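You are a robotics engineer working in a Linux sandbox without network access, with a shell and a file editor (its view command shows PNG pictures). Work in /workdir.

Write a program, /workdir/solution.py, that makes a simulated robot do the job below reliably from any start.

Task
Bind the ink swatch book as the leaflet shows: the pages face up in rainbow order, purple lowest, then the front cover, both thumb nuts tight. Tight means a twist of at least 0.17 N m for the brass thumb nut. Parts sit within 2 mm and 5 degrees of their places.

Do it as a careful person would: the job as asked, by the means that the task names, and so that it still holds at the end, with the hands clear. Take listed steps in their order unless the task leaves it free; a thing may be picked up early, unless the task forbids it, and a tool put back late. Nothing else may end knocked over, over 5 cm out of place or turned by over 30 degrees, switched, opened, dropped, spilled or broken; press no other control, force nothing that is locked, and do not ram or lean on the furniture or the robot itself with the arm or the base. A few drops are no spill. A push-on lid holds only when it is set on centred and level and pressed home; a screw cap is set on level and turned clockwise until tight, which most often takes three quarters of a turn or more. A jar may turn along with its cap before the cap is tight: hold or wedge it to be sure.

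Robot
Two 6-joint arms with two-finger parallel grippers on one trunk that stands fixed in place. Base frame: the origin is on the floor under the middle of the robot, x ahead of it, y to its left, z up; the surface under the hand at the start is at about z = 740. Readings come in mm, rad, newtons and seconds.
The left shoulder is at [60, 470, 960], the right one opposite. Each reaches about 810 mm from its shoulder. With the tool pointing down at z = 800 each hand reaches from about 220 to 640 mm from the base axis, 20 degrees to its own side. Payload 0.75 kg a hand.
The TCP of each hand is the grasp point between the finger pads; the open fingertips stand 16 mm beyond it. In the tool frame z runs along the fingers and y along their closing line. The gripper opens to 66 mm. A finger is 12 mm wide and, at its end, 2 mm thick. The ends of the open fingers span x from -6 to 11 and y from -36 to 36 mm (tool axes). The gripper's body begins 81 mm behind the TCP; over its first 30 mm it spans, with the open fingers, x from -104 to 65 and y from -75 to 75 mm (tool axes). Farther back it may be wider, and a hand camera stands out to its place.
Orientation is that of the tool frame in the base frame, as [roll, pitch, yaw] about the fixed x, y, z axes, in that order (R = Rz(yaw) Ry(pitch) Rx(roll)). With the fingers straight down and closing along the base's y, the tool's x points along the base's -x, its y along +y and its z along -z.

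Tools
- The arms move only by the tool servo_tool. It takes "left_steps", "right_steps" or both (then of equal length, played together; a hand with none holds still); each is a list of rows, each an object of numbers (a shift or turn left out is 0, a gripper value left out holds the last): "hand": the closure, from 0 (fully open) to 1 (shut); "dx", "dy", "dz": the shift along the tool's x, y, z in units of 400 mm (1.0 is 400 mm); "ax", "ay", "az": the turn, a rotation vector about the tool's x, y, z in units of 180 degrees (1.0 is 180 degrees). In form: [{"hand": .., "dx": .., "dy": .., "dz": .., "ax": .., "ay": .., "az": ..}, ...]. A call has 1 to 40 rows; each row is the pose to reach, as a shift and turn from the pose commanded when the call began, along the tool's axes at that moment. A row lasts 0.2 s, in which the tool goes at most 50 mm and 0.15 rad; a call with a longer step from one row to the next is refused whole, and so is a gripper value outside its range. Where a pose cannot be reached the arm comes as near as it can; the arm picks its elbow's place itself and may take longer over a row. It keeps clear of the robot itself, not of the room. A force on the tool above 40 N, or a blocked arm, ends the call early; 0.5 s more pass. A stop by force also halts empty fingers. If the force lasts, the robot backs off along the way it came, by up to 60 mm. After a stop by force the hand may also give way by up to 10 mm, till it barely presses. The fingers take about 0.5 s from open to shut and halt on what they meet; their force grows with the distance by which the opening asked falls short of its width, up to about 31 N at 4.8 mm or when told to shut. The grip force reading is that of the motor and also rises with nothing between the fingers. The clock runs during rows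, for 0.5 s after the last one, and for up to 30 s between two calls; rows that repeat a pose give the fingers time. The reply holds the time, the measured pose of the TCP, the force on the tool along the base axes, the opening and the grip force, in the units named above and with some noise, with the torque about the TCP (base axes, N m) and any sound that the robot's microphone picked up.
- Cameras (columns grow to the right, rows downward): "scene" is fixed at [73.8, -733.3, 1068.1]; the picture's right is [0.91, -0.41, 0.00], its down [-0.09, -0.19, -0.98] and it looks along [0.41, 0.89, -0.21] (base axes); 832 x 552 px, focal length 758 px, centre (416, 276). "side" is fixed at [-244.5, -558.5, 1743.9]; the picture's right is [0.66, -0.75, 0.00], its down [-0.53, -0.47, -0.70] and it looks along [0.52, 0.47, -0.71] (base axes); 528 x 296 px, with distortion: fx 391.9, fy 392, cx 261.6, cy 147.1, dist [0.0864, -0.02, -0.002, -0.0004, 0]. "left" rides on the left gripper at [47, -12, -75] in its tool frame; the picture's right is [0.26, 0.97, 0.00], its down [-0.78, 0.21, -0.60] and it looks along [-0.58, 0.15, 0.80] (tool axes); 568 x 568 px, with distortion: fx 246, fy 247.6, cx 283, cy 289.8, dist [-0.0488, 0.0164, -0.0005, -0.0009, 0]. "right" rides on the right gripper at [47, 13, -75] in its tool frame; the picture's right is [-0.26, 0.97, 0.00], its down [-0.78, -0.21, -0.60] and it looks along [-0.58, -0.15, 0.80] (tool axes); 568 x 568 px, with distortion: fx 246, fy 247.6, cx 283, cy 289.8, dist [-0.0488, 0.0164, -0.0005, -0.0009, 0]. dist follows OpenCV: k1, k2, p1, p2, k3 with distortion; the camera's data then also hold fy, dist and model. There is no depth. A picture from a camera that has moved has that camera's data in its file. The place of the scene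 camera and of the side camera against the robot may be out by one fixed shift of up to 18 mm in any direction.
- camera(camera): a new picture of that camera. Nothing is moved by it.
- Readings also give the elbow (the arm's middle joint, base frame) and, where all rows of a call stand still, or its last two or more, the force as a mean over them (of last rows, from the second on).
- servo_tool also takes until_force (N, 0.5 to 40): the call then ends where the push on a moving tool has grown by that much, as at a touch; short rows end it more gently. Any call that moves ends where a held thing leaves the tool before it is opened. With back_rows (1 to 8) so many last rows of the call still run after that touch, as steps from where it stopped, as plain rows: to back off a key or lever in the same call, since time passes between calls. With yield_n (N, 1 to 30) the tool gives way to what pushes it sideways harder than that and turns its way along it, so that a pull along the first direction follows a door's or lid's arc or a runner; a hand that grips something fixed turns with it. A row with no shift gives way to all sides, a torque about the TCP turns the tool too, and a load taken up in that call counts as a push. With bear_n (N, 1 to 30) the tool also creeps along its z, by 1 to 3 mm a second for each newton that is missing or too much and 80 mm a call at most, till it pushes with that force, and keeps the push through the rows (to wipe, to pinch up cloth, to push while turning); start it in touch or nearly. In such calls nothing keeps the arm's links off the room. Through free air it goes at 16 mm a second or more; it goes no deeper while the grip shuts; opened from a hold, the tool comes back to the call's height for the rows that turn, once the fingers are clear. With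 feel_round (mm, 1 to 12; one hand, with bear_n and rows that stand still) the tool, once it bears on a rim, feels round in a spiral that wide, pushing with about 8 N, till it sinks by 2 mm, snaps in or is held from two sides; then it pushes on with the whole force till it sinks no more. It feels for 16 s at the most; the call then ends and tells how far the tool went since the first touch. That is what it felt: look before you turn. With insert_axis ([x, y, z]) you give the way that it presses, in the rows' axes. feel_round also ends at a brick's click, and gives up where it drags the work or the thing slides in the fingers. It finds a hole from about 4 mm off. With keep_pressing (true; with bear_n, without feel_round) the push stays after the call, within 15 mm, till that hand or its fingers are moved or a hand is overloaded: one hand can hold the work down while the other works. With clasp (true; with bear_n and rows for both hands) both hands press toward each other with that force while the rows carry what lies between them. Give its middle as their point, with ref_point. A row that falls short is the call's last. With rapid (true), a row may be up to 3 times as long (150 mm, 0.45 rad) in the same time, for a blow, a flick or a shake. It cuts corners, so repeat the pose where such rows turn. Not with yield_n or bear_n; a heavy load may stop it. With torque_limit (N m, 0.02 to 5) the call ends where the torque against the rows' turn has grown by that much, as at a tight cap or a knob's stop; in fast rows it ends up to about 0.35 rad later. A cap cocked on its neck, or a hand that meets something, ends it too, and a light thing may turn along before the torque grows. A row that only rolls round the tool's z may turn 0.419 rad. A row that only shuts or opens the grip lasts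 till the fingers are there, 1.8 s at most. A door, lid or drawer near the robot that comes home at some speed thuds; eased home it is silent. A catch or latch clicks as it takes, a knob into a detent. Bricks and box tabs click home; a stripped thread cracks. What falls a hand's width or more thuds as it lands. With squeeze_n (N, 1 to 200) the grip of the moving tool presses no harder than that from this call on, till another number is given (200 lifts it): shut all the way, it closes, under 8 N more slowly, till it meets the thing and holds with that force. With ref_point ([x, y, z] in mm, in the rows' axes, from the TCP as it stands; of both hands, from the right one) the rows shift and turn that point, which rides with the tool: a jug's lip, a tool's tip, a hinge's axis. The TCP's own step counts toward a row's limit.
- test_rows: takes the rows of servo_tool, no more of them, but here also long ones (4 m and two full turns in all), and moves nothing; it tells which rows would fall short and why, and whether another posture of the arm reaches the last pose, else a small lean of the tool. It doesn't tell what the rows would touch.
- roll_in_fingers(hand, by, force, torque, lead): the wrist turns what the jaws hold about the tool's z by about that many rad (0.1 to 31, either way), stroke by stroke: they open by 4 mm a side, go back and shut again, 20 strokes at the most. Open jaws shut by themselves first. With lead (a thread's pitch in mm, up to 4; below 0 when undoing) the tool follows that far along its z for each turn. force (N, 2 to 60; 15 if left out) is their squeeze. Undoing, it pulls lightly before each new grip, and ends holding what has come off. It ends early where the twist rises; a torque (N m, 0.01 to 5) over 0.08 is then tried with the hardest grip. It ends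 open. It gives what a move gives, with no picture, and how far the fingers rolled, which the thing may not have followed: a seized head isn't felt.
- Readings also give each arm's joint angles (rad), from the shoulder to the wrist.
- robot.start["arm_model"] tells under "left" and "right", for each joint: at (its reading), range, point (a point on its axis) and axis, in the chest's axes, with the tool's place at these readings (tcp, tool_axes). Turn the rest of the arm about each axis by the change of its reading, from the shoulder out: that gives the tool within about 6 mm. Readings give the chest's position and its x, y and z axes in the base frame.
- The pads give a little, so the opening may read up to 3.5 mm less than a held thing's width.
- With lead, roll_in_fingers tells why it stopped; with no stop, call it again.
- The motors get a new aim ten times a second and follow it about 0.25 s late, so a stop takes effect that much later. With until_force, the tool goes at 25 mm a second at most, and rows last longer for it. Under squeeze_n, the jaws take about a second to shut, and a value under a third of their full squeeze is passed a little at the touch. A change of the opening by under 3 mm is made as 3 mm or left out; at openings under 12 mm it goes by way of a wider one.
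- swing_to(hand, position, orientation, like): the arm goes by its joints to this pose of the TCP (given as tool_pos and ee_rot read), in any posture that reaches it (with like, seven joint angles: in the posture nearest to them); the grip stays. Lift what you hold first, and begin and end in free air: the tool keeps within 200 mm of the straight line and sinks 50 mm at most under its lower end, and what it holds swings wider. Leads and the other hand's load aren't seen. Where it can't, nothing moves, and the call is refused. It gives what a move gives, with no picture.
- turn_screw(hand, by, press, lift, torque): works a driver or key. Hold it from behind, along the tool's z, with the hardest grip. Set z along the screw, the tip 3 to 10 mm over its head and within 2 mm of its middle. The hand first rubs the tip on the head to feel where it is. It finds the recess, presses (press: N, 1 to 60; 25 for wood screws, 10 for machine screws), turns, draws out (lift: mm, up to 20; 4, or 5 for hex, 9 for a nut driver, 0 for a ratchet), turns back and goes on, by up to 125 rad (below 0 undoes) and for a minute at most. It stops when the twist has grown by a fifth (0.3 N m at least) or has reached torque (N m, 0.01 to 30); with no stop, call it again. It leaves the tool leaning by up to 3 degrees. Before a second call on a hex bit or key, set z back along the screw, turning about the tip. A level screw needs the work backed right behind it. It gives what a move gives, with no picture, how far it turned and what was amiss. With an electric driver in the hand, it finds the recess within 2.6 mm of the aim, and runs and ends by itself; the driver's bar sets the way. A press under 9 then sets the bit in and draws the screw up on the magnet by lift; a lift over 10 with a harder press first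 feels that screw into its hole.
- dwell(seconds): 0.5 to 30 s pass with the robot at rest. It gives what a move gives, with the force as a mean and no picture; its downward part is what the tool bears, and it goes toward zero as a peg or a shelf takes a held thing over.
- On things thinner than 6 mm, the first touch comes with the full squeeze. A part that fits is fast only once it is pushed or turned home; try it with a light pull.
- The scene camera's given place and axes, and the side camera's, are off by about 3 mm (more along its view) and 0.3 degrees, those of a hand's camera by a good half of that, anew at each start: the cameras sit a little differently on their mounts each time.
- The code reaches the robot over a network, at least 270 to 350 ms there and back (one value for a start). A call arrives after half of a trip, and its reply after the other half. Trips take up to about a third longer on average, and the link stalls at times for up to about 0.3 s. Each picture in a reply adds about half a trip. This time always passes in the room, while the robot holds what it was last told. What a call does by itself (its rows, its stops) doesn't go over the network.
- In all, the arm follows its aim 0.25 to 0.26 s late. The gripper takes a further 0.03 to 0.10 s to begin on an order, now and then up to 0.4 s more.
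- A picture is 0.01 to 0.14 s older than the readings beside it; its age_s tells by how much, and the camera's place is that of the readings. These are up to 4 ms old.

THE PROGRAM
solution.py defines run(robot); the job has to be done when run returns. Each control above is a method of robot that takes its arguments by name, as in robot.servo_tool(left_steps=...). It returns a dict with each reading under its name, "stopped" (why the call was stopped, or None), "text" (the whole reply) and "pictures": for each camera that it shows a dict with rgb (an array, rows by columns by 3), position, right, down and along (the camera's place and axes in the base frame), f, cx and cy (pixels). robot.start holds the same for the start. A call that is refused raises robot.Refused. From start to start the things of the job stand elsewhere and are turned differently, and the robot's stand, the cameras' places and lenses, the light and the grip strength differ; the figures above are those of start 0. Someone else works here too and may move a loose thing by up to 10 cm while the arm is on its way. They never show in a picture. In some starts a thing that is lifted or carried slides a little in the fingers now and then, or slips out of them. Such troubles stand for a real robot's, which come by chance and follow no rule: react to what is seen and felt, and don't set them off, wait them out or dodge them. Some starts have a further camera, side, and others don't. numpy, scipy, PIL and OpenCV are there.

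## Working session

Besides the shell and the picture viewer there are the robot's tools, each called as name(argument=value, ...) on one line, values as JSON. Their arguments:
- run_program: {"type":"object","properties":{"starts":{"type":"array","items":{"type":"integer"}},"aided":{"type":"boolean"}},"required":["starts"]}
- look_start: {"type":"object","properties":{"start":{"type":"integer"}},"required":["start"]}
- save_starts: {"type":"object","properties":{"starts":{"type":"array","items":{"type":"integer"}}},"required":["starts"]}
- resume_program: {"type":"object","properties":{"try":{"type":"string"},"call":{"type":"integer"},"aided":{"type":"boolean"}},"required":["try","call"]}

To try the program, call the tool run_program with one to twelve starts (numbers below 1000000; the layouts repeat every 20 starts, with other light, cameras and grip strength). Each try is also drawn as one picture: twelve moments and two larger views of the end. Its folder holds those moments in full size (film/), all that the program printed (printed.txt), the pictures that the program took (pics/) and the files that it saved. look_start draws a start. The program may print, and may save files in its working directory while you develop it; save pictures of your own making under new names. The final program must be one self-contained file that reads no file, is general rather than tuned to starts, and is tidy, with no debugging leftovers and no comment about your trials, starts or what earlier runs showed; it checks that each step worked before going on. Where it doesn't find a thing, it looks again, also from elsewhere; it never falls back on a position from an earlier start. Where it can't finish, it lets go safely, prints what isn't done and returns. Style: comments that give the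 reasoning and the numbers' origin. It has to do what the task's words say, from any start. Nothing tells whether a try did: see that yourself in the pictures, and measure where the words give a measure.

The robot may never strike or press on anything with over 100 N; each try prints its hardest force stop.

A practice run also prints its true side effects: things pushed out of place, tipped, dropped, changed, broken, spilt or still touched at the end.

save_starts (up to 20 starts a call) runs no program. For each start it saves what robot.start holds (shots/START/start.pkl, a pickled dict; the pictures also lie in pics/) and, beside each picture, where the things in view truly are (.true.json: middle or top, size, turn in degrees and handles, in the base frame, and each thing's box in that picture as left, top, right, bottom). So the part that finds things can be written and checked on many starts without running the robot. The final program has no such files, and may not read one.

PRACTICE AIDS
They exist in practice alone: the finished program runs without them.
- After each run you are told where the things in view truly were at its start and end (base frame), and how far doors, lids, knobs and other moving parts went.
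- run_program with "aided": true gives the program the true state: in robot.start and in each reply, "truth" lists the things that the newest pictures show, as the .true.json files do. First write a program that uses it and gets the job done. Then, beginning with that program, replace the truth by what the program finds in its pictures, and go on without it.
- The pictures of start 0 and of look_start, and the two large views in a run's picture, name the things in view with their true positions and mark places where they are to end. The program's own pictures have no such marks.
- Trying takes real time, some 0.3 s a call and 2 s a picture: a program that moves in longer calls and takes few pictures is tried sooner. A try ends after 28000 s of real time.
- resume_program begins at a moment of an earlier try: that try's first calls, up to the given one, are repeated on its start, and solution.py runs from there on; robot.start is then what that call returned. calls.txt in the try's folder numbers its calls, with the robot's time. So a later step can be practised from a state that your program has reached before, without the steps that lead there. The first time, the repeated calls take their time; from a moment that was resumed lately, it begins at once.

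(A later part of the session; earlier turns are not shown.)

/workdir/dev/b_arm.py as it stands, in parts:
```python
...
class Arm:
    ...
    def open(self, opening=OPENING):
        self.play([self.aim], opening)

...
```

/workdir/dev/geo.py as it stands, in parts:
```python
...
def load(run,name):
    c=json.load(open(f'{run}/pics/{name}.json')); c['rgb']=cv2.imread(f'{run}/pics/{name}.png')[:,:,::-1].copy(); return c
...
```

```bash
cd /workdir && ls runs/009_start1 runs/009_start7 && cut -c1-260 runs/009_start1/dbg.txt | head -220
```

```text
runs/009_start1:
calls.txt
dbg.txt
film
film.png
log.pkl
pics
printed.txt
solution.py
state154.pkl
state38.pkl
state4.pkl
state590.pkl
state62.pkl
state85.pkl

runs/009_start7:
calls.txt
dbg.txt
film
film.png
log.pkl
pics
printed.txt
solution.py
state34.pkl
state35.pkl
state36.pkl
state37.pkl
state38.pkl
state39.pkl
state4.pkl
[   0.0]     saw green(0.93,[-0.   0.   0.1]) purple(0.94,[ 0. -0. -0.]) blue(0.96,[-0.1 -0.1  0.2]) cover(0.95,[-0.4 -0.   0.7]) red(0.94,[-0.2 -0.1  0.5]) yellow(0.96,[-0.1 -0.1  0.4]) | marks 6
[   0.0]     saw green(0.97,[ 0.2  0.  -0.1]) purple(0.95,[ 0.1 -0.1  0.3]) orange(1.00,[-0.  0.  0.]) | marks 7
[   7.8]    #4 picture left
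[   7.8]     saw cover(0.93,[-0.   0.1  0. ]) book(0.76,[ 0. -0. -0.]) | marks 8
[   7.8] CHECKPOINT 4
[   7.8] BIND purple [424.05 -57.3  769.1 ] yaw -1.0 tilt [0. 0.] book [423.41 134.24 769.13] yaw -0.0 tilt [0. 0.]
[   7.8]   plan left [ 1. 12. 15.  0.] relay False
[  11.6]    #7 picture left
[  11.6]     saw book(0.75,[ 0.1  0.  -0. ]) | marks 8
[  16.5]    #10 picture left
[  16.5]     saw red(0.98,[-0.1 -0.1  0.2]) cover(0.97,[ 0.1 -0.   0.2]) book(0.73,[ 0.1 -0.2 -0.3]) | marks 8
[  24.7]   approach left [423.95 -43.61 801.28] x 1 miss [ 1.54 -2.41  6.84  0.01 -0.52  0.04] lag [ -2.9   -4.63  32.37   9.87 -21.16  -9.19] #12 F [0.8, -0.4, 0.8] M [0.14, 0.04, 0.0] w 66.0 g 0.0
[  26.0]    #14 picture left
[  26.0]     saw purple(0.96,[0. 0. 0.]) | marks 8
[  33.1]   approach left [422.94 -41.75 782.52] x 2 miss [ 0.65 -0.23  0.06 -0.08  0.13 -0.13] lag [ -0.95  -3.19  26.09   5.84 -18.24  -3.84] #16 F [0.1, -0.8, 0.9] M [0.09, 0.04, -0.01] w 66.0 g 0.0
[  34.6]   lower 4.1 went [-0.62  0.72 -5.51  0.22  0.17  0.04] #17 F [-2.2, 3.1, 0.8] M [0.07, 0.02, -0.03] w 66.0 g 0.0
[  37.1]   shut went [ 0.13  0.08 -1.86 -0.13 -0.11  0.15] #18 F [-2.9, 3.9, -0.1] M [-0.07, -0.07, 0.03] w 47.2 g 9.5
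[  40.2]    #21 picture left
[  40.2]     saw  | marks 8
[  40.2]   held [422.44 -52.64 807.78] yaw -1.6 tilt [1.49 1.27] slip [ 0.13 -1.26  3.33 -0.18  0.01 -0.36]
[  46.8]   approach left [423.85 149.73 823.91] x 1 miss [-1.91  0.5   1.18 -0.47 -0.32  0.19] lag [-1.42  8.49  7.85 -2.06 -2.58  0.68] #23 F [1.0, -0.8, 0.8] M [0.08, 0.09, -0.03] w 47.2 g 9.9
[  48.2]    #25 picture left
[  48.2]     saw orange(0.99,[-1.   1.3  0.4]) | marks 8
[  48.2]   held [423.24 135.1  816.55] yaw -0.9 tilt [-0.42 -0.28] slip [-0.01  0.04 -0.14  0.08 -0.09 -0.  ]
[  65.2]   approach left [424.76 148.73 816.47] x 5 miss [-0.13  0.24  1.   -0.18  0.09 -0.18] lag [-2.94  8.77 11.47  0.62 -7.77 -1.77] #30 F [0.7, -0.6, 1.5] M [0.07, 0.06, -0.03] w 47.2 g 10.1
[  67.1]   lower 10.7 went [ -0.43   0.28 -11.91   0.     0.21  -0.05] #31 F [0.0, 0.4, 1.8] M [0.05, 0.08, -0.04] w 47.2 g 10.5
[  68.4]    #33 picture left
[  68.4]     saw orange(0.90,[-1.   1.7  0.4]) | marks 8
[  68.4]   held [424.33 134.86 796.66] yaw -1.3 tilt [-0.17  0.54] slip [ 0.01  0.02  0.05  0.03  0.2  -0.01]
[  71.4]   lower 17.4 went [  1.25  -0.3  -16.39  -0.14  -0.42  -0.03] #34 F [0.9, 0.5, 0.9] M [0.04, 0.1, -0.02] w 47.2 g 9.9
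[  72.6]   open went [-0.55  0.74 -1.6   0.25  0.31  0.43] #35 F [-0.6, 1.0, 1.0] M [-0.02, -0.02, 0.02] w 66.0 g 0.1
[  75.8]    #38 picture left
[  75.8]     saw purple(0.94,[0.  0.  0.1]) orange(0.99,[ 0.1 -1.6 -0.8]) | marks 9
[  75.8] CHECKPOINT 38
[  75.8] BIND purple [425.69 135.2  771.75] yaw -1.3 tilt [0. 0.] book [425.28 134.39 768.53] yaw -1.2 tilt [0. 0.]
[  75.8] CHECKPOINT 38
[  75.8] BIND blue [516.9  322.06 766.53] yaw -1.0 tilt [0. 0.] book [425.28 134.39 768.53] yaw -1.2 tilt [0. 0.]
[  75.8]   plan left [1. 0. 0. 0.] relay False
[  82.2]   approach left [516.84 318.71 799.03] x 1 miss [-1.15 -1.87 -1.44 -0.4   0.46 -0.1 ] lag [ -3.57   4.46  13.95 -10.35 -11.36   5.29] #40 F [0.2, -0.6, 1.2] M [0.0, 0.07, 0.0] w 66.0 g 0.1
[  83.6]    #42 picture left
[  83.6]     saw cover(0.74,[-0.1  1.1 -0.6]) blue(0.96,[0. 0. 0.]) | marks 9
[  87.5]   approach left [513.18 321.81 780.57] x 1 miss [-0.15 -0.11 -0.36  0.06 -0.1   0.2 ] lag [-4.52  4.79 11.82 -8.5  -8.15 -0.33] #43 F [0.8, -0.7, 1.2] M [0.05, 0.05, -0.03] w 66.0 g 0.0
[  88.9]   lower 3.6 went [-0.1   0.44 -3.49 -0.02  0.01 -0.03] #44 F [-0.3, -0.7, 1.5] M [0.03, 0.1, 0.0] w 66.0 g 0.0
[  91.5]   shut went [ 0.04  0.68 -1.73 -0.22 -0.02 -0.25] #45 F [-1.3, 0.1, 7.9] M [0.11, -0.06, -0.06] w 47.2 g 9.9
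[  94.7]    #48 picture left
[  94.7]     saw red(0.96,[0.3 0.1 0.8]) | marks 9
[  94.7]   held [510.95 322.52 825.3 ] yaw -0.4 tilt [-0.3   0.92] slip [ 0.23 -1.02  1.54  0.03  0.04  0.04]
[ 101.2]   approach left [422.64 133.3  824.74] x 1 miss [ 1.69  1.71  0.79  0.28 -0.43  0.04] lag [-3.17  7.19 10.31  1.35 -6.81 -4.22] #50 F [0.3, -0.7, 1.2] M [0.08, 0.0, -0.03] w 47.2 g 9.7
[ 102.5]    #52 picture left
[ 102.5]     saw orange(1.00,[-0.1 -0.2  0.6]) | marks 9
[ 102.5]   held [424.71 137.57 816.19] yaw -0.4 tilt [ 0.27 -0.31] slip [-0.    0.02 -0.03 -0.01  0.11 -0.01]
[ 109.7]   approach left [422.78 133.26 816.4 ] x 2 miss [ 0.08  0.19 -0.03 -0.04 -0.05 -0.13] lag [-3.32  8.12 10.4   2.92 -4.29 -3.3 ] #54 F [-0.5, -1.1, 1.7] M [0.08, 0.07, 0.0] w 47.2 g 9.7
[ 111.5]   lower 9.5 went [ 0.23 -0.19 -8.68 -0.03  0.03 -0.08] #55 F [0.8, -0.6, 0.8] M [0.1, 0.02, -0.03] w 47.2 g 9.7
[ 112.8]    #57 picture left
[ 112.8]     saw orange(1.00,[-0.5  1.2  1.2]) | marks 9
[ 112.8]   held [423.36 135.76 798.36] yaw -0.6 tilt [-0.09  0.27] slip [ 0.01 -0.01  0.04  0.03  0.18 -0.01]
[ 116.0]   lower 18.5 went [ -0.6    0.24 -18.68   0.16   0.24  -0.1 ] #58 F [-0.3, 0.1, 4.6] M [0.03, -0.03, 0.01] w 47.2 g 10.2
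[ 117.0]   open went [ 0.72  1.01 -1.4   0.11  0.11  0.23] #59 F [-0.3, 0.7, 1.7] M [0.04, 0.07, -0.01] w 66.0 g 0.0
[ 120.2]    #62 picture left
[ 120.2]     saw blue(0.93,[0. 0. 0.]) orange(0.99,[ 1.1 -1.7 -0.7]) | marks 10
[ 120.2] CHECKPOINT 62
[ 120.2] BIND blue [423.46 136.21 775.46] yaw -0.5 tilt [0. 0.] book [423.25 135.52 768.21] yaw -0.4 tilt [0. 0.]
[ 120.2] CHECKPOINT 62
[ 120.2] BIND green [334.57 -53.3  766.07] yaw -0.3 tilt [0. 0.] book [423.25 135.52 768.21] yaw -0.4 tilt [0. 0.]
[ 120.2]   plan left [ 1. 12.  0.  0.] relay False
[ 126.6]   approach left [334.62 -44.65 798.57] x 1 miss [ 1.21 -0.11 -0.72  0.18  0.05  0.06] lag [ -1.82  -1.03  26.11   3.6  -14.04  -3.09] #64 F [0.1, -1.5, 1.8] M [0.1, 0.08, 0.02] w 66.0 g 0.2
[ 128.0]    #66 picture left
[ 128.0]     saw green(0.94,[ 0. -0.  0.]) | marks 10
[ 131.8]   approach left [334.33 -45.79 781.42] x 1 miss [-0.22  0.17 -0.4  -0.01  0.02 -0.08] lag [ -1.84  -0.05  22.76   3.09 -11.66  -1.65] #67 F [0.9, -0.9, 1.2] M [0.08, 0.04, -0.01] w 66.0 g 0.1
[ 133.3]   lower 3.6 went [ 0.32  0.21 -4.1   0.12  0.06 -0.01] #68 F [-0.3, 0.0, 1.1] M [0.07, 0.06, 0.0] w 66.0 g 0.0
[ 135.9]   shut went [ 0.3   2.11 -4.57  0.52  0.06 -0.11] #69 F [-2.1, 3.4, 2.0] M [-0.05, -0.09, -0.01] w 47.2 g 10.0
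[ 139.1]    #72 picture left
[ 139.1]     saw  | marks 10
[ 139.1]   held [334.8  -53.84 812.81] yaw -0.8 tilt [1.13 0.83] slip [ 0.14 -2.64  4.89 -0.77  0.05 -0.36]
[ 145.7]   approach left [423.13 146.36 822.67] x 1 miss [-2.21  0.42  0.8  -0.19  0.02 -0.06] lag [-3.1   8.33 10.33  0.   -5.55 -0.4 ] #74 F [0.7, -0.2, 1.3] M [0.09, 0.05, -0.06] w 47.2 g 9.7
[ 147.0]    #76 picture left
[ 147.0]     saw orange(1.00,[ 0.1 -0.5 -0. ]) | marks 10
[ 147.0]   held [420.86 135.81 817.46] yaw -0.6 tilt [-0.19  0.33] slip [ 0.    0.06  0.07  0.    0.31 -0.01]
[ 150.9]   approach left [423.1  146.3  814.14] x 1 miss [-0.13 -0.03  0.21  0.26  0.1   0.28] lag [ -4.18   6.28  14.98   2.34 -12.62  -7.5 ] #77 F [0.7, -0.6, 1.7] M [0.05, 0.04, 0.0] w 47.2 g 9.5
[ 152.7]   lower 9.8 went [ -0.37   0.39 -10.3   -0.04   0.05  -0.11] #78 F [0.2, -0.6, 1.7] M [0.09, 0.04, -0.02] w 47.2 g 10.0
[ 154.1]    #80 picture left
[ 154.1]     saw  | marks 10
[ 154.1]   held [422.83 136.06 797.47] yaw -0.4 tilt [ 0.27 -0.05] slip [-0.01 -0.   -0.04  0.1  -0.33  0.01]
[ 156.6]   lower 11.8 went [  0.32  -0.56 -10.86   0.    -0.08   0.01] #81 F [0.2, -0.5, 1.2] M [0.06, 0.07, -0.03] w 47.2 g 9.7
[ 157.7]   open went [-0.53 -0.15 -0.36 -0.1   0.18 -0.12] #82 F [0.2, 0.0, 0.7] M [0.12, 0.08, -0.03] w 66.0 g 0.1
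[ 160.9]    #85 picture left
[ 160.9]     saw green(0.94,[0.  0.  0.1]) orange(1.00,[ 0.4 -1.2 -0.6]) | marks 11
[ 160.9] CHECKPOINT 85
[ 160.9] BIND green [423.25 135.73 778.35] yaw -0.4 tilt [0. 0.] book [423.34 135.11 769.14] yaw -0.5 tilt [0. 0.]
[ 160.9] CHECKPOINT 85
[ 160.9] BIND yellow [337.29 326.41 764.81] yaw -0.4 tilt [0. 0.] book [423.34 135.11 769.14] yaw -0.5 tilt [0. 0.]
[ 160.9]   plan left [  1. -12.   0.   0.] relay False
[ 167.3]   approach left [337.19 311.06 797.31] x 1 miss [-0.09 -0.6   0.34 -0.39 -0.15 -0.11] lag [-3.03  9.32 11.54 -5.41 -6.52  1.69] #87 F [0.1, -0.9, 1.3] M [0.05, 0.09, -0.01] w 66.0 g 0.1
[ 168.6]    #89 picture left
[ 168.6]     saw yellow(0.99,[ 0.  -0.   0.1]) | marks 11
[ 172.5]   approach left [337.11 310.85 779.92] x 1 miss [-0.08 -0.79  0.06 -0.08 -0.23 -0.22] lag [-5.81 10.55  9.6  -4.1  -1.66  1.75] #90 F [1.5, 0.2, 1.5] M [0.05, 0.08, 0.03] w 66.0 g 0.1
[ 173.9]   lower 4.1 went [-0.32  0.38 -3.99  0.08  0.09 -0.15] #91 F [0.0, -0.2, 0.9] M [0.04, 0.08, -0.02] w 66.0 g 0.1
[ 176.4]   shut went [ 0.19  0.37 -0.75 -0.34  0.12  0.38] #92 F [1.6, -0.8, 4.0] M [-0.02, -0.06, -0.01] w 47.2 g 10.1
[ 179.8]    #95 picture left
[ 179.8]     saw red(0.95,[ 0.3  0.1 -0. ]) green(0.98,[-0.6  0.  -0.4]) | marks 11
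[ 179.8]   held [340.13 324.06 830.3 ] yaw -0.6 tilt [-0.74 -0.08] slip [ 0.25  0.23  0.78 -0.12  0.31  0.02]
[ 186.4]   approach left [422.94 119.62 826.81] x 1 miss [ 1.7   2.35 -1.16  0.5   0.32  0.47] lag [ -1.08   3.45  18.44  -1.35 -13.57  -2.98] #97 F [0.6, -1.7, 1.1] M [0.11, 0.04, 0.0] w 47.2 g 9.7
[ 187.7]    #99 picture left
[ 187.7]     saw orange(1.00,[-0.1  0.1  0.6]) | marks 11
[ 187.7]   held [424.73 138.04 815.56] yaw -0.0 tilt [0.4  0.36] slip [ 0.01  0.07 -0.12 -0.1   0.04 -0.03]
[ 198.2]   approach left [422.95 119.54 818.38] x 3 miss [ 0.09  0.17  0.02  0.04 -0.11 -0.19] lag [-1.26  5.59 13.29 -0.08 -7.85  2.21] #102 F [0.6, -1.4, 1.0] M [0.1, 0.08, 0.0] w 47.2 g 9.9
[ 200.0]   lower 9.6 went [-0.18 -0.37 -9.01 -0.15  0.03  0.01] #103 F [0.6, -0.3, 2.0] M [0.06, 0.04, -0.02] w 47.2 g 9.8
[ 201.3]    #105 picture left
[ 201.3] RECOVER <run_path>.Trouble: the yellow part cannot be made out in the fingers
[ 208.3]   approach left [336.78 310.52 791.21] x 1 miss [-0.87 -1.32  0.96 -0.39 -0.06  0.12] lag [-2.78 10.52  9.95 -9.31 -5.12  6.03] #107 F [0.4, -0.4, 1.5] M [0.02, 0.05, -0.04] w 47.2 g 10.2
[ 211.6]   approach left [336.78 310.52 780.21] x 1 miss [-0.01 -0.43  0.49 -0.03 -0.16  0.2 ] lag [-4.57 12.64  8.83 -7.53 -3.49 -0.69] #108 F [0.5, 0.0, 2.2] M [0.03, 0.1, 0.0] w 47.2 g 9.6
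[ 213.1]   lower 4.5 went [-0.27  0.07 -4.6  -0.04  0.09 -0.15] #109 F [0.0, -0.5, 1.1] M [0.07, 0.04, -0.03] w 47.2 g 9.8
[ 214.3]   open went [-0.17  0.22 -0.51  0.11  0.11  0.  ] #110 F [-1.3, 0.7, 0.8] M [-0.04, -0.05, 0.04] w 66.0 g 0.0
[ 215.3]   open went [-0.1  0.1 -0.1 -0.   0.  -0. ] #111 F [-0.2, 0.8, 1.0] M [-0.01, -0.05, 0.02] w 66.0 g 0.2
[ 215.3] BIND yellow False book [423.39 135.22 769.1 ] yaw -0.4 tilt [0. 0.]
[ 219.9]    #114 picture left
[ 219.9]     saw green(0.91,[0.4 0.5 2. ]) cover(0.89,[-0.1  0.   0.3]) | marks 11
[ 224.2]    #117 picture left
[ 224.2]     saw cover(0.93,[-1.1  0.7  0.7]) red(0.96,[0.1 0.  0. ]) yellow(1.00,[-0. -0. -0.]) | marks 12
[ 224.2]   plan left [  1. -12.   0.   0.] relay False
[ 231.3]   approach left [336.9  310.79 797.65] x 1 miss [ 0.16  0.47 -0.2   0.04 -0.21 -0.27] lag [-4.59 13.56  6.17 -3.57  1.13  0.92] #119 F [0.4, 0.1, 1.8] M [0.05, 0.1, 0.0] w 66.0 g 0.0
[ 232.6]    #121 picture left
[ 232.6]     saw yellow(0.97,[ 0.  -0.   0.2]) | marks 12
[ 236.6]   approach left [337.17 310.63 780.41] x 1 miss [-0.23  0.46  0.04 -0.15  0.23  0.09] lag [ -1.02  13.62   6.26 -10.98  -1.35   8.97] #122 F [1.3, 0.3, 2.1] M [0.08, 0.06, -0.03] w 66.0 g 0.1
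[ 238.0]   lower 4.0 went [ 0.03 -0.26 -4.69 -0.05  0.03 -0.04] #123 F [1.6, -0.2, 2.0] M [0.06, 0.04, -0.04] w 66.0 g 0.1
[ 240.4]   shut went [-0.57  0.42 -0.71  0.11  0.12 -0.  ] #124 F [-0.3, 0.1, 3.1] M [-0.11, -0.16, 0.03] w 47.2 g 9.6
[ 243.9]    #127 picture left
[ 243.9]     saw green(0.97,[-0.8  2.   1.7]) red(0.95,[ 0.1  0.1 -0.2]) | marks 12
[ 243.9]   held [340.74 322.28 831.77] yaw -0.8 tilt [-1.25 -0.75] slip [ 0.27 -0.57  1.26 -0.38 -0.22 -0.2 ]
[ 250.6]   approach left [423.34 120.32 826.81] x 1 miss [ 1.5   0.66 -1.8   0.76 -0.18  0.41] lag [-2.67  4.23 17.08  1.93 -9.75 -5.46] #129 F [0.6, -0.3, 1.7] M [0.11, 0.07, -0.03] w 47.2 g 9.9
[ 251.9]    #131 picture left
[ 251.9]     saw orange(1.00,[0.1 0.3 0.4]) | marks 12
[ 251.9]   held [424.98 136.2  815.54] yaw -0.0 tilt [0.79 0.05] slip [ 0.02  0.04 -0.01  0.03  0.23  0.01]
[ 255.9]   approach left [423.29 120.29 818.31] x 1 miss [-0.2   0.48 -0.2   0.05 -0.01 -0.13] lag [-2.56  5.07 14.72  2.77 -8.78 -3.4 ] #132 F [0.8, -0.1, 0.7] M [0.05, 0.04, -0.04] w 47.2 g 10.1
[ 257.7]   lower 9.3 went [ 0.85 -0.42 -7.15 -0.13 -0.19 -0.2 ] #133 F [0.9, -0.7, 2.9] M [0.2, -0.01, -0.05] w 47.2 g 9.5
[ 259.1]    #135 picture left
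[ 259.1]     saw orange(1.00,[-0.7  1.2  1. ]) | marks 12
[ 259.1]   held [423.69 136.06 801.05] yaw -0.6 tilt [ 4.73 -0.25] slip [-0.04 -0.13  1.05  4.67 -0.22  0.17]
[ 263.2]   approach left [423.35 121.14 826.97] x 1 miss [-0.04  0.04  0.48 -0.11  0.12  0.14] lag [-1.45  5.94 14.76 -0.37 -9.88 -3.36] #136 F [0.9, -0.9, 1.1] M [0.07, 0.05, 0.01] w 47.2 g 9.5
[ 264.6]    #138 picture left
[ 264.6]     saw cover(0.92,[ 0.  -0.   0.4]) orange(1.00,[-0.2  0.9  0.4]) | marks 12
[ 264.6]   held [423.56 135.41 817.8 ] yaw -0.3 tilt [-0.   0.3] slip [ 0.01  0.01  0.08 -0.02  0.07  0.  ]
[ 268.6]   approach left [423.44 121.07 818.33] x 1 miss [-0.07  0.49 -0.17  0.   -0.17  0.01] lag [-1.66  8.18  9.93  1.9  -4.97 -4.59] #139 F [1.4, 0.0, 1.6] M [0.05, 0.08, -0.05] w 47.2 g 9.7
[ 270.4]   lower 9.4 went [ 0.43 -0.39 -7.37 -0.14 -0.08 -0.07] #140 F [0.0, 0.1, 2.7] M [0.18, 0.03, 0.0] w 47.2 g 9.9
[ 271.7]    #142 picture left
[ 271.7]     saw orange(0.99,[-0.4  1.   0.5]) | marks 12
[ 271.7]   held [423.73 135.36 800.84] yaw -0.4 tilt [ 5.33 -1.  ] slip [-0.06 -0.16  1.06  5.33 -0.82  0.18]
[ 275.9]   approach left [424.9  122.05 827.07] x 1 miss [-0.6  -0.02  0.47 -0.19 -0.01 -0.2 ] lag [-1.32 11.17  5.76 -1.95 -2.35  1.67] #143 F [0.5, 0.4, 1.8] M [0.08, 0.05, -0.03] w 47.2 g 10.1
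[ 277.2]    #145 picture left
[ 277.2]     saw cover(0.95,[-0.4  0.   0.7]) orange(1.00,[-0.4  0.8  0.4]) | marks 12
[ 277.2]   held [424.38 135.28 817.88] yaw -0.5 tilt [-0.15  0.22] slip [ 0.    0.    0.05 -0.05  0.11 -0.  ]
[ 281.4]   approach left [424.94 122.02 818.64] x 1 miss [ 0.17 -0.15 -0.32  0.21  0.01 -0.13] lag [-2.33  8.52  9.94  1.69 -6.26  0.45] #146 F [1.4, -0.4, 1.9] M [0.07, 0.09, -0.01] w 47.2 g 9.8
[ 283.3]   lower 9.4 went [ -0.22  -0.16 -10.11  -0.16   0.14   0.16] #147 F [0.7, -0.6, 2.7] M [0.07, 0.05, -0.05] w 47.2 g 9.3
[ 284.6]    #149 picture left
[ 284.6]     saw orange(1.00,[-0.6  1.6  0.4]) | marks 12
[ 284.6]   held [424.9  134.98 798.39] yaw -0.4 tilt [0.23 0.14] slip [-0.   -0.01 -0.06  0.08 -0.01 -0.02]
[ 287.2]   lower 10.9 went [ 0.37 -0.27 -8.81 -0.24  0.04 -0.15] #150 F [-0.6, 0.2, 4.5] M [0.02, 0.17, -0.07] w 47.2 g 9.7
[ 288.4]   open went [ 0.31  0.16 -1.66  0.08 -0.01  0.39] #151 F [0.6, -1.1, 1.7] M [0.03, 0.09, -0.02] w 66.0 g 0.0
[ 291.6]    #154 picture left
[ 291.6]     saw yellow(0.95,[0. 0. 0.]) orange(1.00,[ 0.4 -0.8 -0.7]) cover(0.93,[ 0.3  0.  -0.5]) | marks 13
[ 291.6] CHECKPOINT 154
[ 291.6] BIND yellow [423.71 135.68 782.4 ] yaw -0.5 tilt [0. 0.] book [423.85 135.07 769.84] yaw -0.4 tilt [0. 0.]
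[ 291.6] CHECKPOINT 154
[ 291.6] BIND orange [509.84 -53.31 769.8 ] yaw -0.4 tilt [0. 0.] book [423.85 135.07 769.84] yaw -0.4 tilt [0. 0.]
[ 291.6]   plan right [ -1. -28.  30.   0.] relay False
[ 301.6]    #158 picture right
[ 301.6]     saw cover(0.98,[-0.3 -0.   0. ]) yellow(0.92,[-0.1 -0.1  0.4]) | marks 13
[ 306.5]    #161 picture right
[ 306.5]     saw cover(0.97,[-0.3  0.1 -0.6]) yellow(0.95,[-0.1  0.1 -0.3]) red(0.98,[-0.8 -1.   1.1]) | marks 13
[ 314.3]   approach right [516.07 -81.23 803.79] x 1 miss [ 0.23  3.45  7.66  0.48 -0.42  0.3 ] lag [-3.63  9.36  6.47 -1.88 -5.77 -0.54] #163 F [0.4, 1.2, 0.8] M [-0.08, 0.08, 0.09] w 66.0 g 0.0
[ 315.6]    #165 picture right
[ 315.6]     saw orange(0.97,[ 0.3 -0.2 -0.2]) cover(0.90,[-0.3  0.4  0.4]) | marks 13
[ 326.2]   approach right [517.44 -82.28 785.91] x 3 miss [-0.09 -0.1   0.23 -0.03 -0.    0.07] lag [ -4.78   8.67  -0.82   1.28 -11.22  -3.2 ] #168 F [-4.0, -1.9, 1.8] M [0.0, 0.05, 0.08] w 66.0 g 0.1
[ 327.6]   lower 4.2 went [ 0.28 -0.22 -4.04 -0.01 -0.   -0.01] #169 F [-4.0, -2.4, 0.9] M [-0.04, 0.11, 0.0] w 66.0 g 0.0
[ 330.1]   shut went [ 1.95  1.18  0.49  0.54 -0.34 -0.4 ] #170 F [-3.0, -2.2, 1.6] M [-0.05, -0.11, -0.02] w 47.6 g 9.7
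[ 333.2]    #173 picture right
[ 333.2]     saw  | marks 13
[ 333.2]   held [515.17 -49.98 820.85] yaw 0.0 tilt [0.02 1.32] slip [ 0.42  0.62 -0.74  0.24  0.37 -0.42]
[ 339.7]   approach right [427.79 104.72 830.95] x 1 miss [ 4.37  1.79  4.08  0.47 -0.49 -0.08] lag [ -1.53 -12.7   39.18   5.99 -30.79  -9.39] #175 F [0.6, 1.8, 0.9] M [-0.13, 0.03, 0.03] w 47.6 g 10.3
[ 341.1]    #177 picture right
[ 341.1]     saw cover(0.95,[-2.7 -0.7  2.5]) | marks 13
[ 341.1]   held [432.82 140.   821.32] yaw -0.2 tilt [ 1.02 -0.79] slip [-0.   -0.09 -0.01 -0.01  0.2   0.02]
[ 358.0]   approach right [427.87 104.85 822.42] x 5 miss [-0.69 -0.89 -2.56 -0.56  0.11  0.18] lag [ -3.44  -0.75  23.03   9.52 -14.92  -6.97] #182 F [-2.8, -3.8, 1.1] M [-0.06, 0.0, 0.06] w 47.6 g 9.2
[ 359.6]   lower 6.7 went [ 0.84  0.98 -3.34  0.44 -0.18 -0.11] #183 F [-0.4, -0.6, 1.8] M [-0.1, 0.06, 0.06] w 47.6 g 9.7
[ 361.0]    #185 picture right
[ 361.0]     saw  | marks 13
[ 361.0]   held [428.2  138.64 803.2 ] yaw 0.2 tilt [ 0.75 -0.57] slip [-0.02  0.04  0.18  0.41 -0.15  0.01]
[ 365.1]   approach right [427.74 104.82 830.74] x 1 miss [ 0.55 -0.17  1.34  0.19  0.08 -0.25] lag [ -2.23   4.06  16.8    7.07 -10.97  -8.88] #186 F [0.0, -0.2, 1.4] M [-0.1, 0.02, 0.07] w 47.6 g 10.4
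[ 366.5]    #188 picture right
[ 366.5]     saw cover(0.90,[-3.  -1.3  3. ]) | marks 13
[ 366.5]   held [428.79 138.02 821.64] yaw -0.2 tilt [ 6.05 -0.61] slip [-0.09 -0.09  3.08  5.1  -0.06  0.15]
[ 380.1]   approach right [426.61 105.28 820.31] x 4 miss [-0.23  0.2  -0.58  0.06  0.02 -0.03] lag [ -3.    -2.    27.06   7.4  -17.42  -6.7 ] #192 F [-3.4, -4.3, 1.7] M [0.1, -0.09, -0.01] w 47.6 g 9.4
[ 382.2]   lower 12.2 went [ 2.    0.58 -6.95  0.36 -0.44 -0.14] #193 F [1.1, 1.2, 2.3] M [-0.01, 0.01, 0.02] w 47.6 g 9.8
[ 383.5]    #195 picture right
[ 383.5]     saw  | marks 13
[ 383.5]   held [429.86 139.01 802.46] yaw -1.4 tilt [ 5.77 -3.1 ] slip [-0.01 -0.01  0.99  1.68 -0.04  0.02]
[ 387.6]   approach right [427.52 105.42 827.97] x 1 miss [-0.01  0.23  1.03  0.02 -0.22  0.09] lag [ -3.87   1.11  23.99   9.72 -15.05  -5.54] #196 F [1.8, 1.5, 1.5] M [-0.04, 0.03, -0.02] w 47.6 g 9.7
[ 389.0]    #198 picture right
[ 389.0]     saw  | marks 13
[ 389.0]   held [429.19 137.86 822.25] yaw -1.5 tilt [12.72 -4.14] slip [-0.14 -0.02  4.39  7.66 -0.18  0.22]
[ 393.0]   approach right [426.68 106.18 816.49] x 1 miss [ 0.36 -0.41  0.6   0.23  0.19  0.14] lag [ -1.13   4.9   17.54   1.61 -11.91   1.72] #199 F [0.4, -0.2, 1.6] M [-0.11, 0.0, 0.01] w 47.6 g 9.4
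[ 395.4]   lower 19.1 went [ 1.55  1.48 -8.91  0.65 -0.42 -0.11] #200 F [-2.4, -4.2, 9.0] M [-0.13, 0.17, 0.05] w 47.6 g 9.4
[ 396.8]    #202 picture right
[ 396.8]     saw  | marks 13
[ 396.8]   held [431.54 139.83 799.92] yaw -3.0 tilt [ 7.86 -6.4 ] slip [-0.04 -0.17 -1.51 -3.1   0.85  0.01]
[ 400.8]   approach right [424.46 105.98 826.3 ] x 1 miss [ 0.99  0.15 -1.06  0.05 -0.43 -0.08] lag [-1.82  6.57  9.85  7.36 -0.56  1.2 ] #203 F [2.9, 2.2, 5.6] M [-0.16, -0.04, 0.0] w 47.6 g 10.2
[ 402.1]    #205 picture right
[ 402.1]     saw  | marks 13
[ 402.1]   held [427.35 138.1  819.52] yaw -2.3 tilt [12.59 -6.6 ] slip [-0.11 -0.    3.04  5.2  -0.73  0.17]
[ 419.1]   approach right [424.1  106.56 815.51] x 5 miss [-0.85 -1.23 -1.49 -0.23  0.25  0.14] lag [  0.19  19.33  23.58   4.48 -13.53   0.41] #210 F [-1.9, -4.3, 8.9] M [-0.06, -0.09, -0.07] w 47.2 g 8.9
[ 421.1]    #211 servo_tool stopped in row 5 (right hand): the held thing left the tool; the commanded pose is now the measured one ['stopped in row 5 (right hand): the held thing left the tool; the commanded pose is now the measured one']
[ 421.1]   lower 17.4 went [-0.19  1.9  -8.72  0.57  0.06 -0.  ] #211 F [-1.5, -2.3, 5.3] M [0.02, 0.11, 0.02] w 41.6 g 9.8
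[ 422.4]    #213 picture right
[ 422.4] RECOVER <run_path>.Trouble: the orange part cannot be made out in the fingers
[ 429.5]   approach right [517.22 -79.24 798.08] x 1 miss [-7.16 -0.65 -7.3  -0.18  1.15 -0.2 ] lag [-3.39 22.31 -7.31 -5.85 -3.05 -1.68] #215 F [-1.4, -1.1, 1.2] M [-0.04, 0.04, 0.07] w 41.6 g 9.2
[ 435.1]    #217 servo_tool stopped in row 3 (right hand): the held thing left the tool; the commanded pose is now the measured one ['stopped in row 3 (right hand): the held thing left the tool; the commanded pose is now the measured one']
[ 436.5]   open went [-0.51  0.8   0.82  0.12 -0.   -0.06] #218 F [0.1, 0.7, 0.3] M [-0.03, 0.08, -0.02] w 65.6 g 0.1
[ 436.5] BIND orange False book [428.08 138.42 769.75] yaw 0.4 tilt [0. 0.]
[ 444.4]    #222 picture left
[ 444.4]     saw yellow(0.95,[0.  0.1 0.2]) cover(0.92,[-0.1 -0.1  0.1]) | marks 14
```

```bash
cd /workdir && cut -c1-260 runs/009_start7/dbg.txt | head -90
```

```text
[   0.0]     saw cover(0.86,[ 0.2  0.  -0.2]) red(0.93,[-0.1 -0.1  0.2]) green(0.96,[-0.1  0.2  0.2]) blue(0.86,[-0.2 -0.1  0.2]) | marks 4
[   0.0]     saw green(0.95,[ 0.  -0.1 -0.2]) orange(0.99,[ 0.  0. -0.]) purple(0.97,[ 0.1 -0.  -0.2]) | marks 6
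[   6.7]    #4 picture left
[   6.7]     saw cover(0.84,[-0.1 -0.   0.1]) book(0.71,[ 0.  0. -0.]) | marks 7
[   6.7] CHECKPOINT 4
[   6.7] BIND purple [ 517.94 -100.54  767.45] yaw 2.2 tilt [0. 0.] book [518.61  83.28 764.05] yaw 0.7 tilt [0. 0.]
[   6.7]   plan left [ 1. 48. 33. -5.] relay False
[  10.8]    #7 picture left
[  10.8]     saw book(0.69,[0.  0.1 0.1]) | marks 7
[  16.1]    #10 picture left
[  16.1]     saw red(0.96,[-0.1 -0.4  0.2]) cover(0.94,[ 0.1  0.1 -0.1]) book(0.74,[-0.  -0.  -0.2]) | marks 7
[  24.4]   approach left [514.65 -46.71 801.09] x 1 miss [ 0.3  -1.9   4.64 -0.14 -0.25 -0.09] lag [ -2.09  -2.02  18.54   4.72 -10.42  -6.35] #12 F [3.1, -1.6, 1.1] M [0.09, 0.06, 0.0] w 66.0 g 0.0
[  25.7]    #14 picture left
[  25.7]     saw purple(0.97,[0.  0.1 0. ]) | marks 7
[  42.2]   approach left [517.36 -49.85 775.77] x 5 miss [ 3.2  -3.24 20.72 -1.17 -1.26  0.16] lag [ -2.87  -3.31  32.21   9.05 -17.9  -13.18] #19 F [-0.9, 1.0, 0.9] M [0.04, 0.07, -0.06] w 66.0 g 0.2
[  44.8]    #20 servo_tool stopped in row 9 (left hand): the force on the tool changed by as much as was asked; the commanded pose now lies on the row's line, as far along as the tool got ["stopped in row 9 (left hand): the force on the tool changed by as much
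[  44.8]   lower 24.7 went [ 4.39 -2.05 -0.35 -1.   -1.17 -0.02] #20 F [4.5, -4.8, -0.6] M [0.05, 0.07, 0.02] w 66.0 g 0.1
[  49.8]   shut went [-0.02  0.61 -1.79  0.16 -0.1  -0.05] #21 F [-2.6, 1.5, -1.0] M [-0.06, -0.05, 0.04] w 0.0 g 0.0
[  51.1]   open went [ 0.95 -0.32  4.79 -0.05  0.05  0.26] #22 F [-0.9, 1.1, -0.4] M [-0.01, -0.01, 0.02] w 65.5 g 0.1
[  51.1] RECOVER <run_path>.Trouble: the grip on the purple part reads 65.5 mm
[  52.1]   open went [ 0.  -0.1  0.1 -0.  -0.   0. ] #23 F [-0.1, 1.3, -0.1] M [0.01, -0.07, 0.04] w 65.5 g 0.1
[  52.1] BIND purple False book [519.97  84.76 763.87] yaw -0.4 tilt [0. 0.]
[  57.0]    #26 picture left
[  57.0]     saw cover(0.87,[ 0.4 -0.3 -0.5]) | marks 7
[  61.2]    #29 picture left
[  61.2]     saw red(0.95,[ 0.1  0.6 -0.5]) cover(0.89,[-2.8  2.2  3.6]) yellow(0.98,[0. 0. 0.]) | marks 8
[  68.9]    #33 picture right
[  68.9]     saw cover(0.95,[-1.5 -1.2  1.7]) purple(0.97,[ 0.  0. -0.]) | marks 9
[  68.9] RECOVER <run_path>.Trouble: the purple page is out of reach
[  70.6]   open went [ 0.1   0.2   0.1   0.   -0.    0.12] #34 F [-4.4, -4.7, -0.6] M [0.07, -0.05, -0.02] w 66.0 g 0.1
[  70.6] CHECKPOINT 34
[  70.6] BIND purple [ 519.95 -104.93  764.82] yaw -0.1 tilt [0. 0.] book [520.05  84.44 766.99] yaw -0.3 tilt [0. 0.]
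[  70.6] RECOVER <run_path>.Trouble: the purple page is out of reach
[  71.5]   open went [-0.   0.1  0.1 -0.   0.   0. ] #35 F [-4.0, -4.4, -1.0] M [0.03, -0.03, -0.01] w 66.0 g 0.0
[  71.5] CHECKPOINT 35
[  71.5] BIND purple [ 519.95 -104.93  764.82] yaw -0.1 tilt [0. 0.] book [520.05  84.44 766.99] yaw -0.3 tilt [0. 0.]
[  71.5] RECOVER <run_path>.Trouble: the purple page is out of reach
[  72.5]   open went [ 0.   0.1  0.1 -0.  -0.   0. ] #36 F [-3.7, -3.8, -0.6] M [0.09, -0.01, -0.03] w 66.0 g 0.1
[  72.5] CHECKPOINT 36
[  72.5] BIND purple [ 519.95 -104.93  764.82] yaw -0.1 tilt [0. 0.] book [520.05  84.44 766.99] yaw -0.3 tilt [0. 0.]
[  72.5] RECOVER <run_path>.Trouble: the purple page is out of reach
[  73.5]   open went [ 0.   0.1 -0.  -0.   0.   0. ] #37 F [-4.2, -4.3, 0.3] M [0.05, -0.02, -0.03] w 66.0 g 0.0
[  73.5] CHECKPOINT 37
[  73.5] BIND purple [ 519.95 -104.93  764.82] yaw -0.1 tilt [0. 0.] book [520.05  84.44 766.99] yaw -0.3 tilt [0. 0.]
[  73.5] RECOVER <run_path>.Trouble: the purple page is out of reach
[  74.5]   open went [ 0.    0.   -0.01  0.08 -0.08 -0.07] #38 F [-3.3, -4.2, -0.7] M [0.06, -0.03, -0.04] w 66.0 g 0.1
[  74.5] CHECKPOINT 38
[  74.5] BIND purple [ 519.95 -104.93  764.82] yaw -0.1 tilt [0. 0.] book [520.05  84.44 766.99] yaw -0.3 tilt [0. 0.]
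[  74.5] RECOVER <run_path>.Trouble: the purple page is out of reach
[  75.5]   open went [ 0.   0.1 -0.1 -0.   0.   0. ] #39 F [-3.6, -3.1, -0.3] M [0.02, -0.01, -0.02] w 66.0 g 0.1
[  75.5] CHECKPOINT 39
[  75.5] BIND purple [ 519.95 -104.93  764.82] yaw -0.1 tilt [0. 0.] book [520.05  84.44 766.99] yaw -0.3 tilt [0. 0.]
[  75.5] RECOVER <run_path>.Trouble: the purple page is out of reach
[  76.5]   open went [ 0.   0.1 -0.  -0.   0.   0. ] #40 F [-3.6, -3.1, 0.1] M [0.04, -0.02, 0.01] w 66.0 g 0.1
[  76.5] RECOVER <run_path>.Trouble: it failed again and again
[  77.5]   open went [0. 0. 0. 0. 0. 0.] #41 F [-2.5, -2.7, -1.3] M [0.01, -0.06, 0.01] w 66.0 g 0.1
[  81.9] left [-0.    0.3  -0.71 -0.47  1.2  -0.32] [ 0.   -0.36 -0.67] [ 0.06 -0.11  0.02 -0.06  0.01  0.  ]
[  81.9] right [-0.75  0.04 -0.29  1.55  1.14  2.82] [-0.    0.36  0.67] [ 0.01 -0.01 -0.02  0.02  0.    0.01]
[  81.9] rests {'green': [431.5, -104.8, 765.5], 'cover': [611.4, 83.7, 766.0], 'red': [521.6, 273.5, 764.2], 'blue': [610.1, 270.1, 765.0], 'orange': [606.9, -104.8, 766.3], 'purple': [519.9, -104.9, 764.8], 'yellow': [433.7, 274.8, 763.2]}
[  81.9] real 43.321067094802856 calls 43
```

View /workdir/runs/009_start7/film.png

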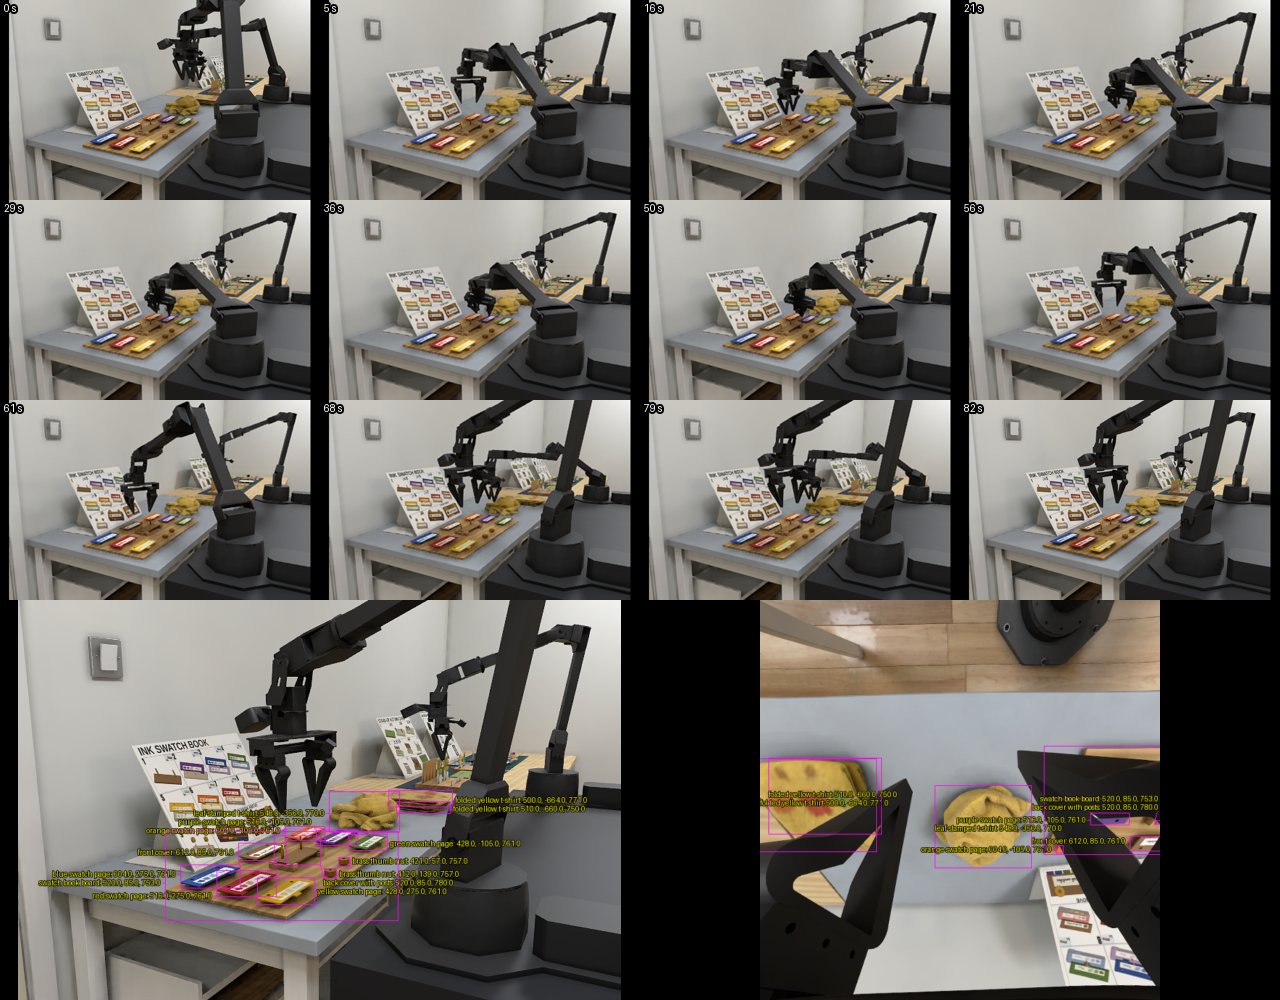

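```bash
cd /workdir && python3 - <<'E'
import pickle, numpy as np
np.set_printoptions(precision=3, suppress=True, linewidth=200)
L=pickle.load(open('runs/009_start7/log.pkl','rb'))
for n,name,k,r in L[10:23]:
    print(n,name,r.get('left_tool_pos'),r.get('left_joint angles'),r.get('left_ft_force'), r.get('left_elbow'))
print(L[17][3]['text'])
st=pickle.load(open('shots/7/start.pkl','rb'))
print(st['arm_model']['left'])
E
cat runs/009_start7/printed.txt | tail -20; cat tmp/reach.py
```

```text
11 servo_tool [518.7, -50.5, 836.1] [0.752, 1.173, 0.0, 0.468, 0.4, 1.03, -0.939] [0.7, -0.9, 0.5] [279.0, 264.9, 1021.1]
12 servo_tool [516.1, -51.0, 813.2] [0.754, 1.196, 0.0, 0.497, 0.415, 0.988, -0.967] [3.1, -1.6, 1.1] [279.1, 264.1, 1015.1]
13 dwell [516.0, -50.6, 812.5] [0.754, 1.196, 0.0, 0.499, 0.415, 0.986, -0.967] [0.8, -1.7, -0.2] [279.1, 264.1, 1015.1]
14 camera None None None None
15 servo_tool [523.1, -57.7, 809.7] [0.75, 1.223, 0.0, 0.471, 0.449, 0.942, -1.009] [0.3, -0.9, 0.7] [280.9, 264.0, 1006.0]
16 servo_tool [523.2, -56.5, 805.5] [0.75, 1.218, 0.0, 0.496, 0.445, 0.923, -1.011] [0.9, -1.6, 1.0] [281.2, 264.0, 1008.0]
17 servo_tool [523.0, -57.1, 808.5] [0.75, 1.225, 0.0, 0.473, 0.449, 0.941, -1.009] [-1.0, 0.0, 1.3] [281.1, 264.0, 1006.0]
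18 servo_tool [522.5, -57.1, 804.1] [0.752, 1.225, 0.0, 0.485, 0.443, 0.929, -1.012] [1.7, -0.7, 0.9] [281.0, 263.1, 1005.9]
19 servo_tool [521.4, -55.8, 801.7] [0.752, 1.216, 0.0, 0.511, 0.452, 0.918, -1.016] [-0.9, 1.0, 0.9] [280.9, 264.0, 1008.1]
20 servo_tool [525.8, -57.8, 801.4] [0.749, 1.227, 0.0, 0.499, 0.459, 0.895, -1.031] [4.5, -4.8, -0.6] [281.1, 264.0, 1005.1]
21 servo_tool [525.8, -57.2, 799.6] [0.749, 1.225, 0.0, 0.506, 0.457, 0.892, -1.035] [-2.6, 1.5, -1.0] [281.1, 264.0, 1006.0]
22 servo_tool [526.7, -57.5, 804.4] [0.749, 1.225, 0.0, 0.492, 0.45, 0.902, -1.021] [-0.9, 1.1, -0.4] [281.1, 264.0, 1006.0]
23 servo_tool [526.7, -57.6, 804.5] [0.749, 1.225, 0.0, 0.492, 0.452, 0.902, -1.021] [-0.1, 1.3, -0.1] [281.1, 264.0, 1006.0]
time_s: 39.0
left_tool_pos: [522.5, -57.1, 804.1]
left_ee_rot: [2.976, 0.625, 1.5]
left_ft_force: [1.7, -0.7, 0.9]
left_moment: [0.08, 0.04, -0.02]
left_gripper_width: 66.0
left_grip_force: 0.0
left_joint angles: [0.752, 1.225, 0.0, 0.485, 0.443, 0.929, -1.012]
left_elbow: [281.0, 263.1, 1005.9]
right_tool_pos: [340.3, -400.8, 956.6]
right_ee_rot: [-3.135, 0.01, -2.868]
right_ft_force: [0.9, 0.9, 0.5]
right_moment: [0.01, -0.01, -0.05]
right_gripper_width: 66.0
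right_grip_force: 0.1
right_joint angles: [0.246, -0.173, 0.0, 2.117, -0.007, 1.187, -0.026]
right_elbow: [67.1, -467.9, 1265.9]
left joints allow a turn about the tool's z of: [1.92, -4.014]
chest position: [0.1, -0.0, 960.0]
chest axes: [[1.0, 0.0, 0.0], [0.0, 1.0, 0.0], [0.0, 0.0, 1.0]]
{'at': [0.89884, 0.25848, 0.0, 1.38911, 0.00052, 1.50762, 0.8971], 'range': [[-3.05433, 3.05433], [-1.81514, 1.22173], [0.0, 0.0], [0.03491, 3.10669], [-3.05433, 3.05433], [-1.8326, 2.19911], [-3.05433, 3.05433]], 'point': [[60.0, 470.0, -48.0], [60.0, 470.0, 0.0], [60.0, 470.0, 0.0], [143.6, 364.9, 274.8], [267.7, 208.9, 259.4], [329.8, 130.8, 251.8], [328.9, 131.9, 147.0]], 'axis': [[0.0, 0.0, -1.0], [0.7826, 0.6225, 0.0], [0.0, 0.0, 0.0], [0.7826, 0.6225, 0.0], [-0.6207, 0.7803, 0.0768], [0.7826, 0.6225, -0.0006], [0.0089, -0.0103, 0.9999]], 'slides': [False, False, False, False, False, False, False], 'tcp': [328.1, 132.9, 52.0], 'tool_axes': [[-1.0, 0.0008, 0.0081], [0.0009, 0.9999, 0.0103], [-0.0081, 0.0103, -0.9999]]}
Trying again: the grip on the purple part reads 65.5 mm
Trying again: the purple page is out of reach
Trying again: the purple page is out of reach
Trying again: the purple page is out of reach
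Trying again: the purple page is out of reach
Trying again: the purple page is out of reach
Trying again: the purple page is out of reach
Trying again: the purple page is out of reach
Giving up on the purple page: it failed again and again. Not done: the purple page, the blue page, the green page, the yellow page, the orange page, the red page, the cover, one nut, the other nut
import numpy as np,sys
sys.path.insert(0,'dev')
from truthfit import BOOK,LAY
D=596
def shift(h,x,y,z=772):
    sy=470 if h=='L' else -470; dx=x-60
    if dx>D: return 999
    return max(0,abs(y-sy)-np.sqrt(D*D-dx*dx-20**2))
for b in sorted(set(BOOK.values())):
    print(b,[k for k in BOOK if BOOK[k]==b],'book L %.0f R %.0f'%(shift('L',*b),shift('R',*b)),'| posts',[round(min(np.hypot(b[0]+14-60,b[1]+s*40-sy) for sy in(470,-470))) for s in(1,-1)])
    print('    ','  '.join(f"{n} L{shift('L',b[0]+p[0],b[1]+p[1]):.0f}/R{shift('R',b[0]+p[0],b[1]+p[1]):.0f}" for n,p in LAY.items()))
```

```bash
cd /workdir && cat tmp/pics.py tmp/crop.py; ls runs/009_start1/pics | head -20; python3 tmp/pics.py 009 3 0 99 105 131 135 142 149 2>&1 | tail -3; ls -d runs/009_*
```

```text
import sys,glob,re,subprocess
def files(run):
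    d=glob.glob(f'runs/{run}_*')[0]
    calls=[int(m.group(1)) for m in re.finditer(r'#(\d+) picture',open(d+'/dbg.txt').read())]
    fs=sorted((f for f in glob.glob(d+'/pics/*.png') if not f.split('/')[-1].startswith('000')),key=lambda f:int(f.split('/')[-1].split('_')[0]))
    return dict(zip(calls,fs[len(fs)-len(calls):]))
if __name__=='__main__':
    # run cols half calls...
    import cv2,numpy as np
    m=files(sys.argv[1]); cols=int(sys.argv[2]); h=int(sys.argv[3]); ims=[]; S=min(568,1500//cols)
    for c in sys.argv[4:]:
        im=cv2.imread(m[int(c)])
        if im.shape[0]==568: im=im[284-h:284+h,284-h:284+h]
        im=cv2.resize(im,(S,S),interpolation=cv2.INTER_CUBIC); cv2.putText(im,c,(5,20),0,.6,(0,255,255),2); ims.append(im)
    while len(ims)%cols: ims.append(ims[0]*0)
    cv2.imwrite('tmp/a.png',np.vstack([np.hstack(ims[i:i+cols]) for i in range(0,len(ims),cols)]))
import sys,cv2,numpy as np
# out cols size  file:x:y:half ...
out=sys.argv[1]; cols=int(sys.argv[2]); S=int(sys.argv[3]); ims=[]
for a in sys.argv[4:]:
    f,x,y,h=a.split(':'); x,y,h=int(x),int(y),int(h)
    im=cv2.imread(f); im=cv2.copyMakeBorder(im,h,h,h,h,0)[y:y+2*h,x:x+2*h]
    im=cv2.resize(im,(S,S),interpolation=cv2.INTER_CUBIC)
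    cv2.putText(im,f.split('/')[-1][:-4],(5,20),0,0.6,(0,255,255),2); ims.append(im)
while len(ims)%cols: ims.append(np.zeros_like(ims[0]))
cv2.imwrite(out,np.vstack([np.hstack(ims[i:i+cols]) for i in range(0,len(ims),cols)]))
000_left.json
000_left.png
000_right.json
000_right.png
000_scene.json
000_scene.png
000_side.json
000_side.png
005_left.json
005_left.png
009_left.json
009_left.png
012_left.json
012_left.png
018_left.json
018_left.png
027_left.json
027_left.png
032_left.json
032_left.png
    im=cv2.imread(m[int(c)])
                  ~^^^^^^^^
KeyError: 99
runs/009_start1
runs/009_start7
```

```bash
cd /workdir && sed -i "s#d=glob.glob(f'runs/{run}_\*')\[0\]#d=(glob.glob(f'runs/{run}')+glob.glob(f'runs/{run}_*'))[0]#" tmp/pics.py && python3 tmp/pics.py 009_start1 3 284 99 105 131 135 142 149
```

```text
(no output)
```

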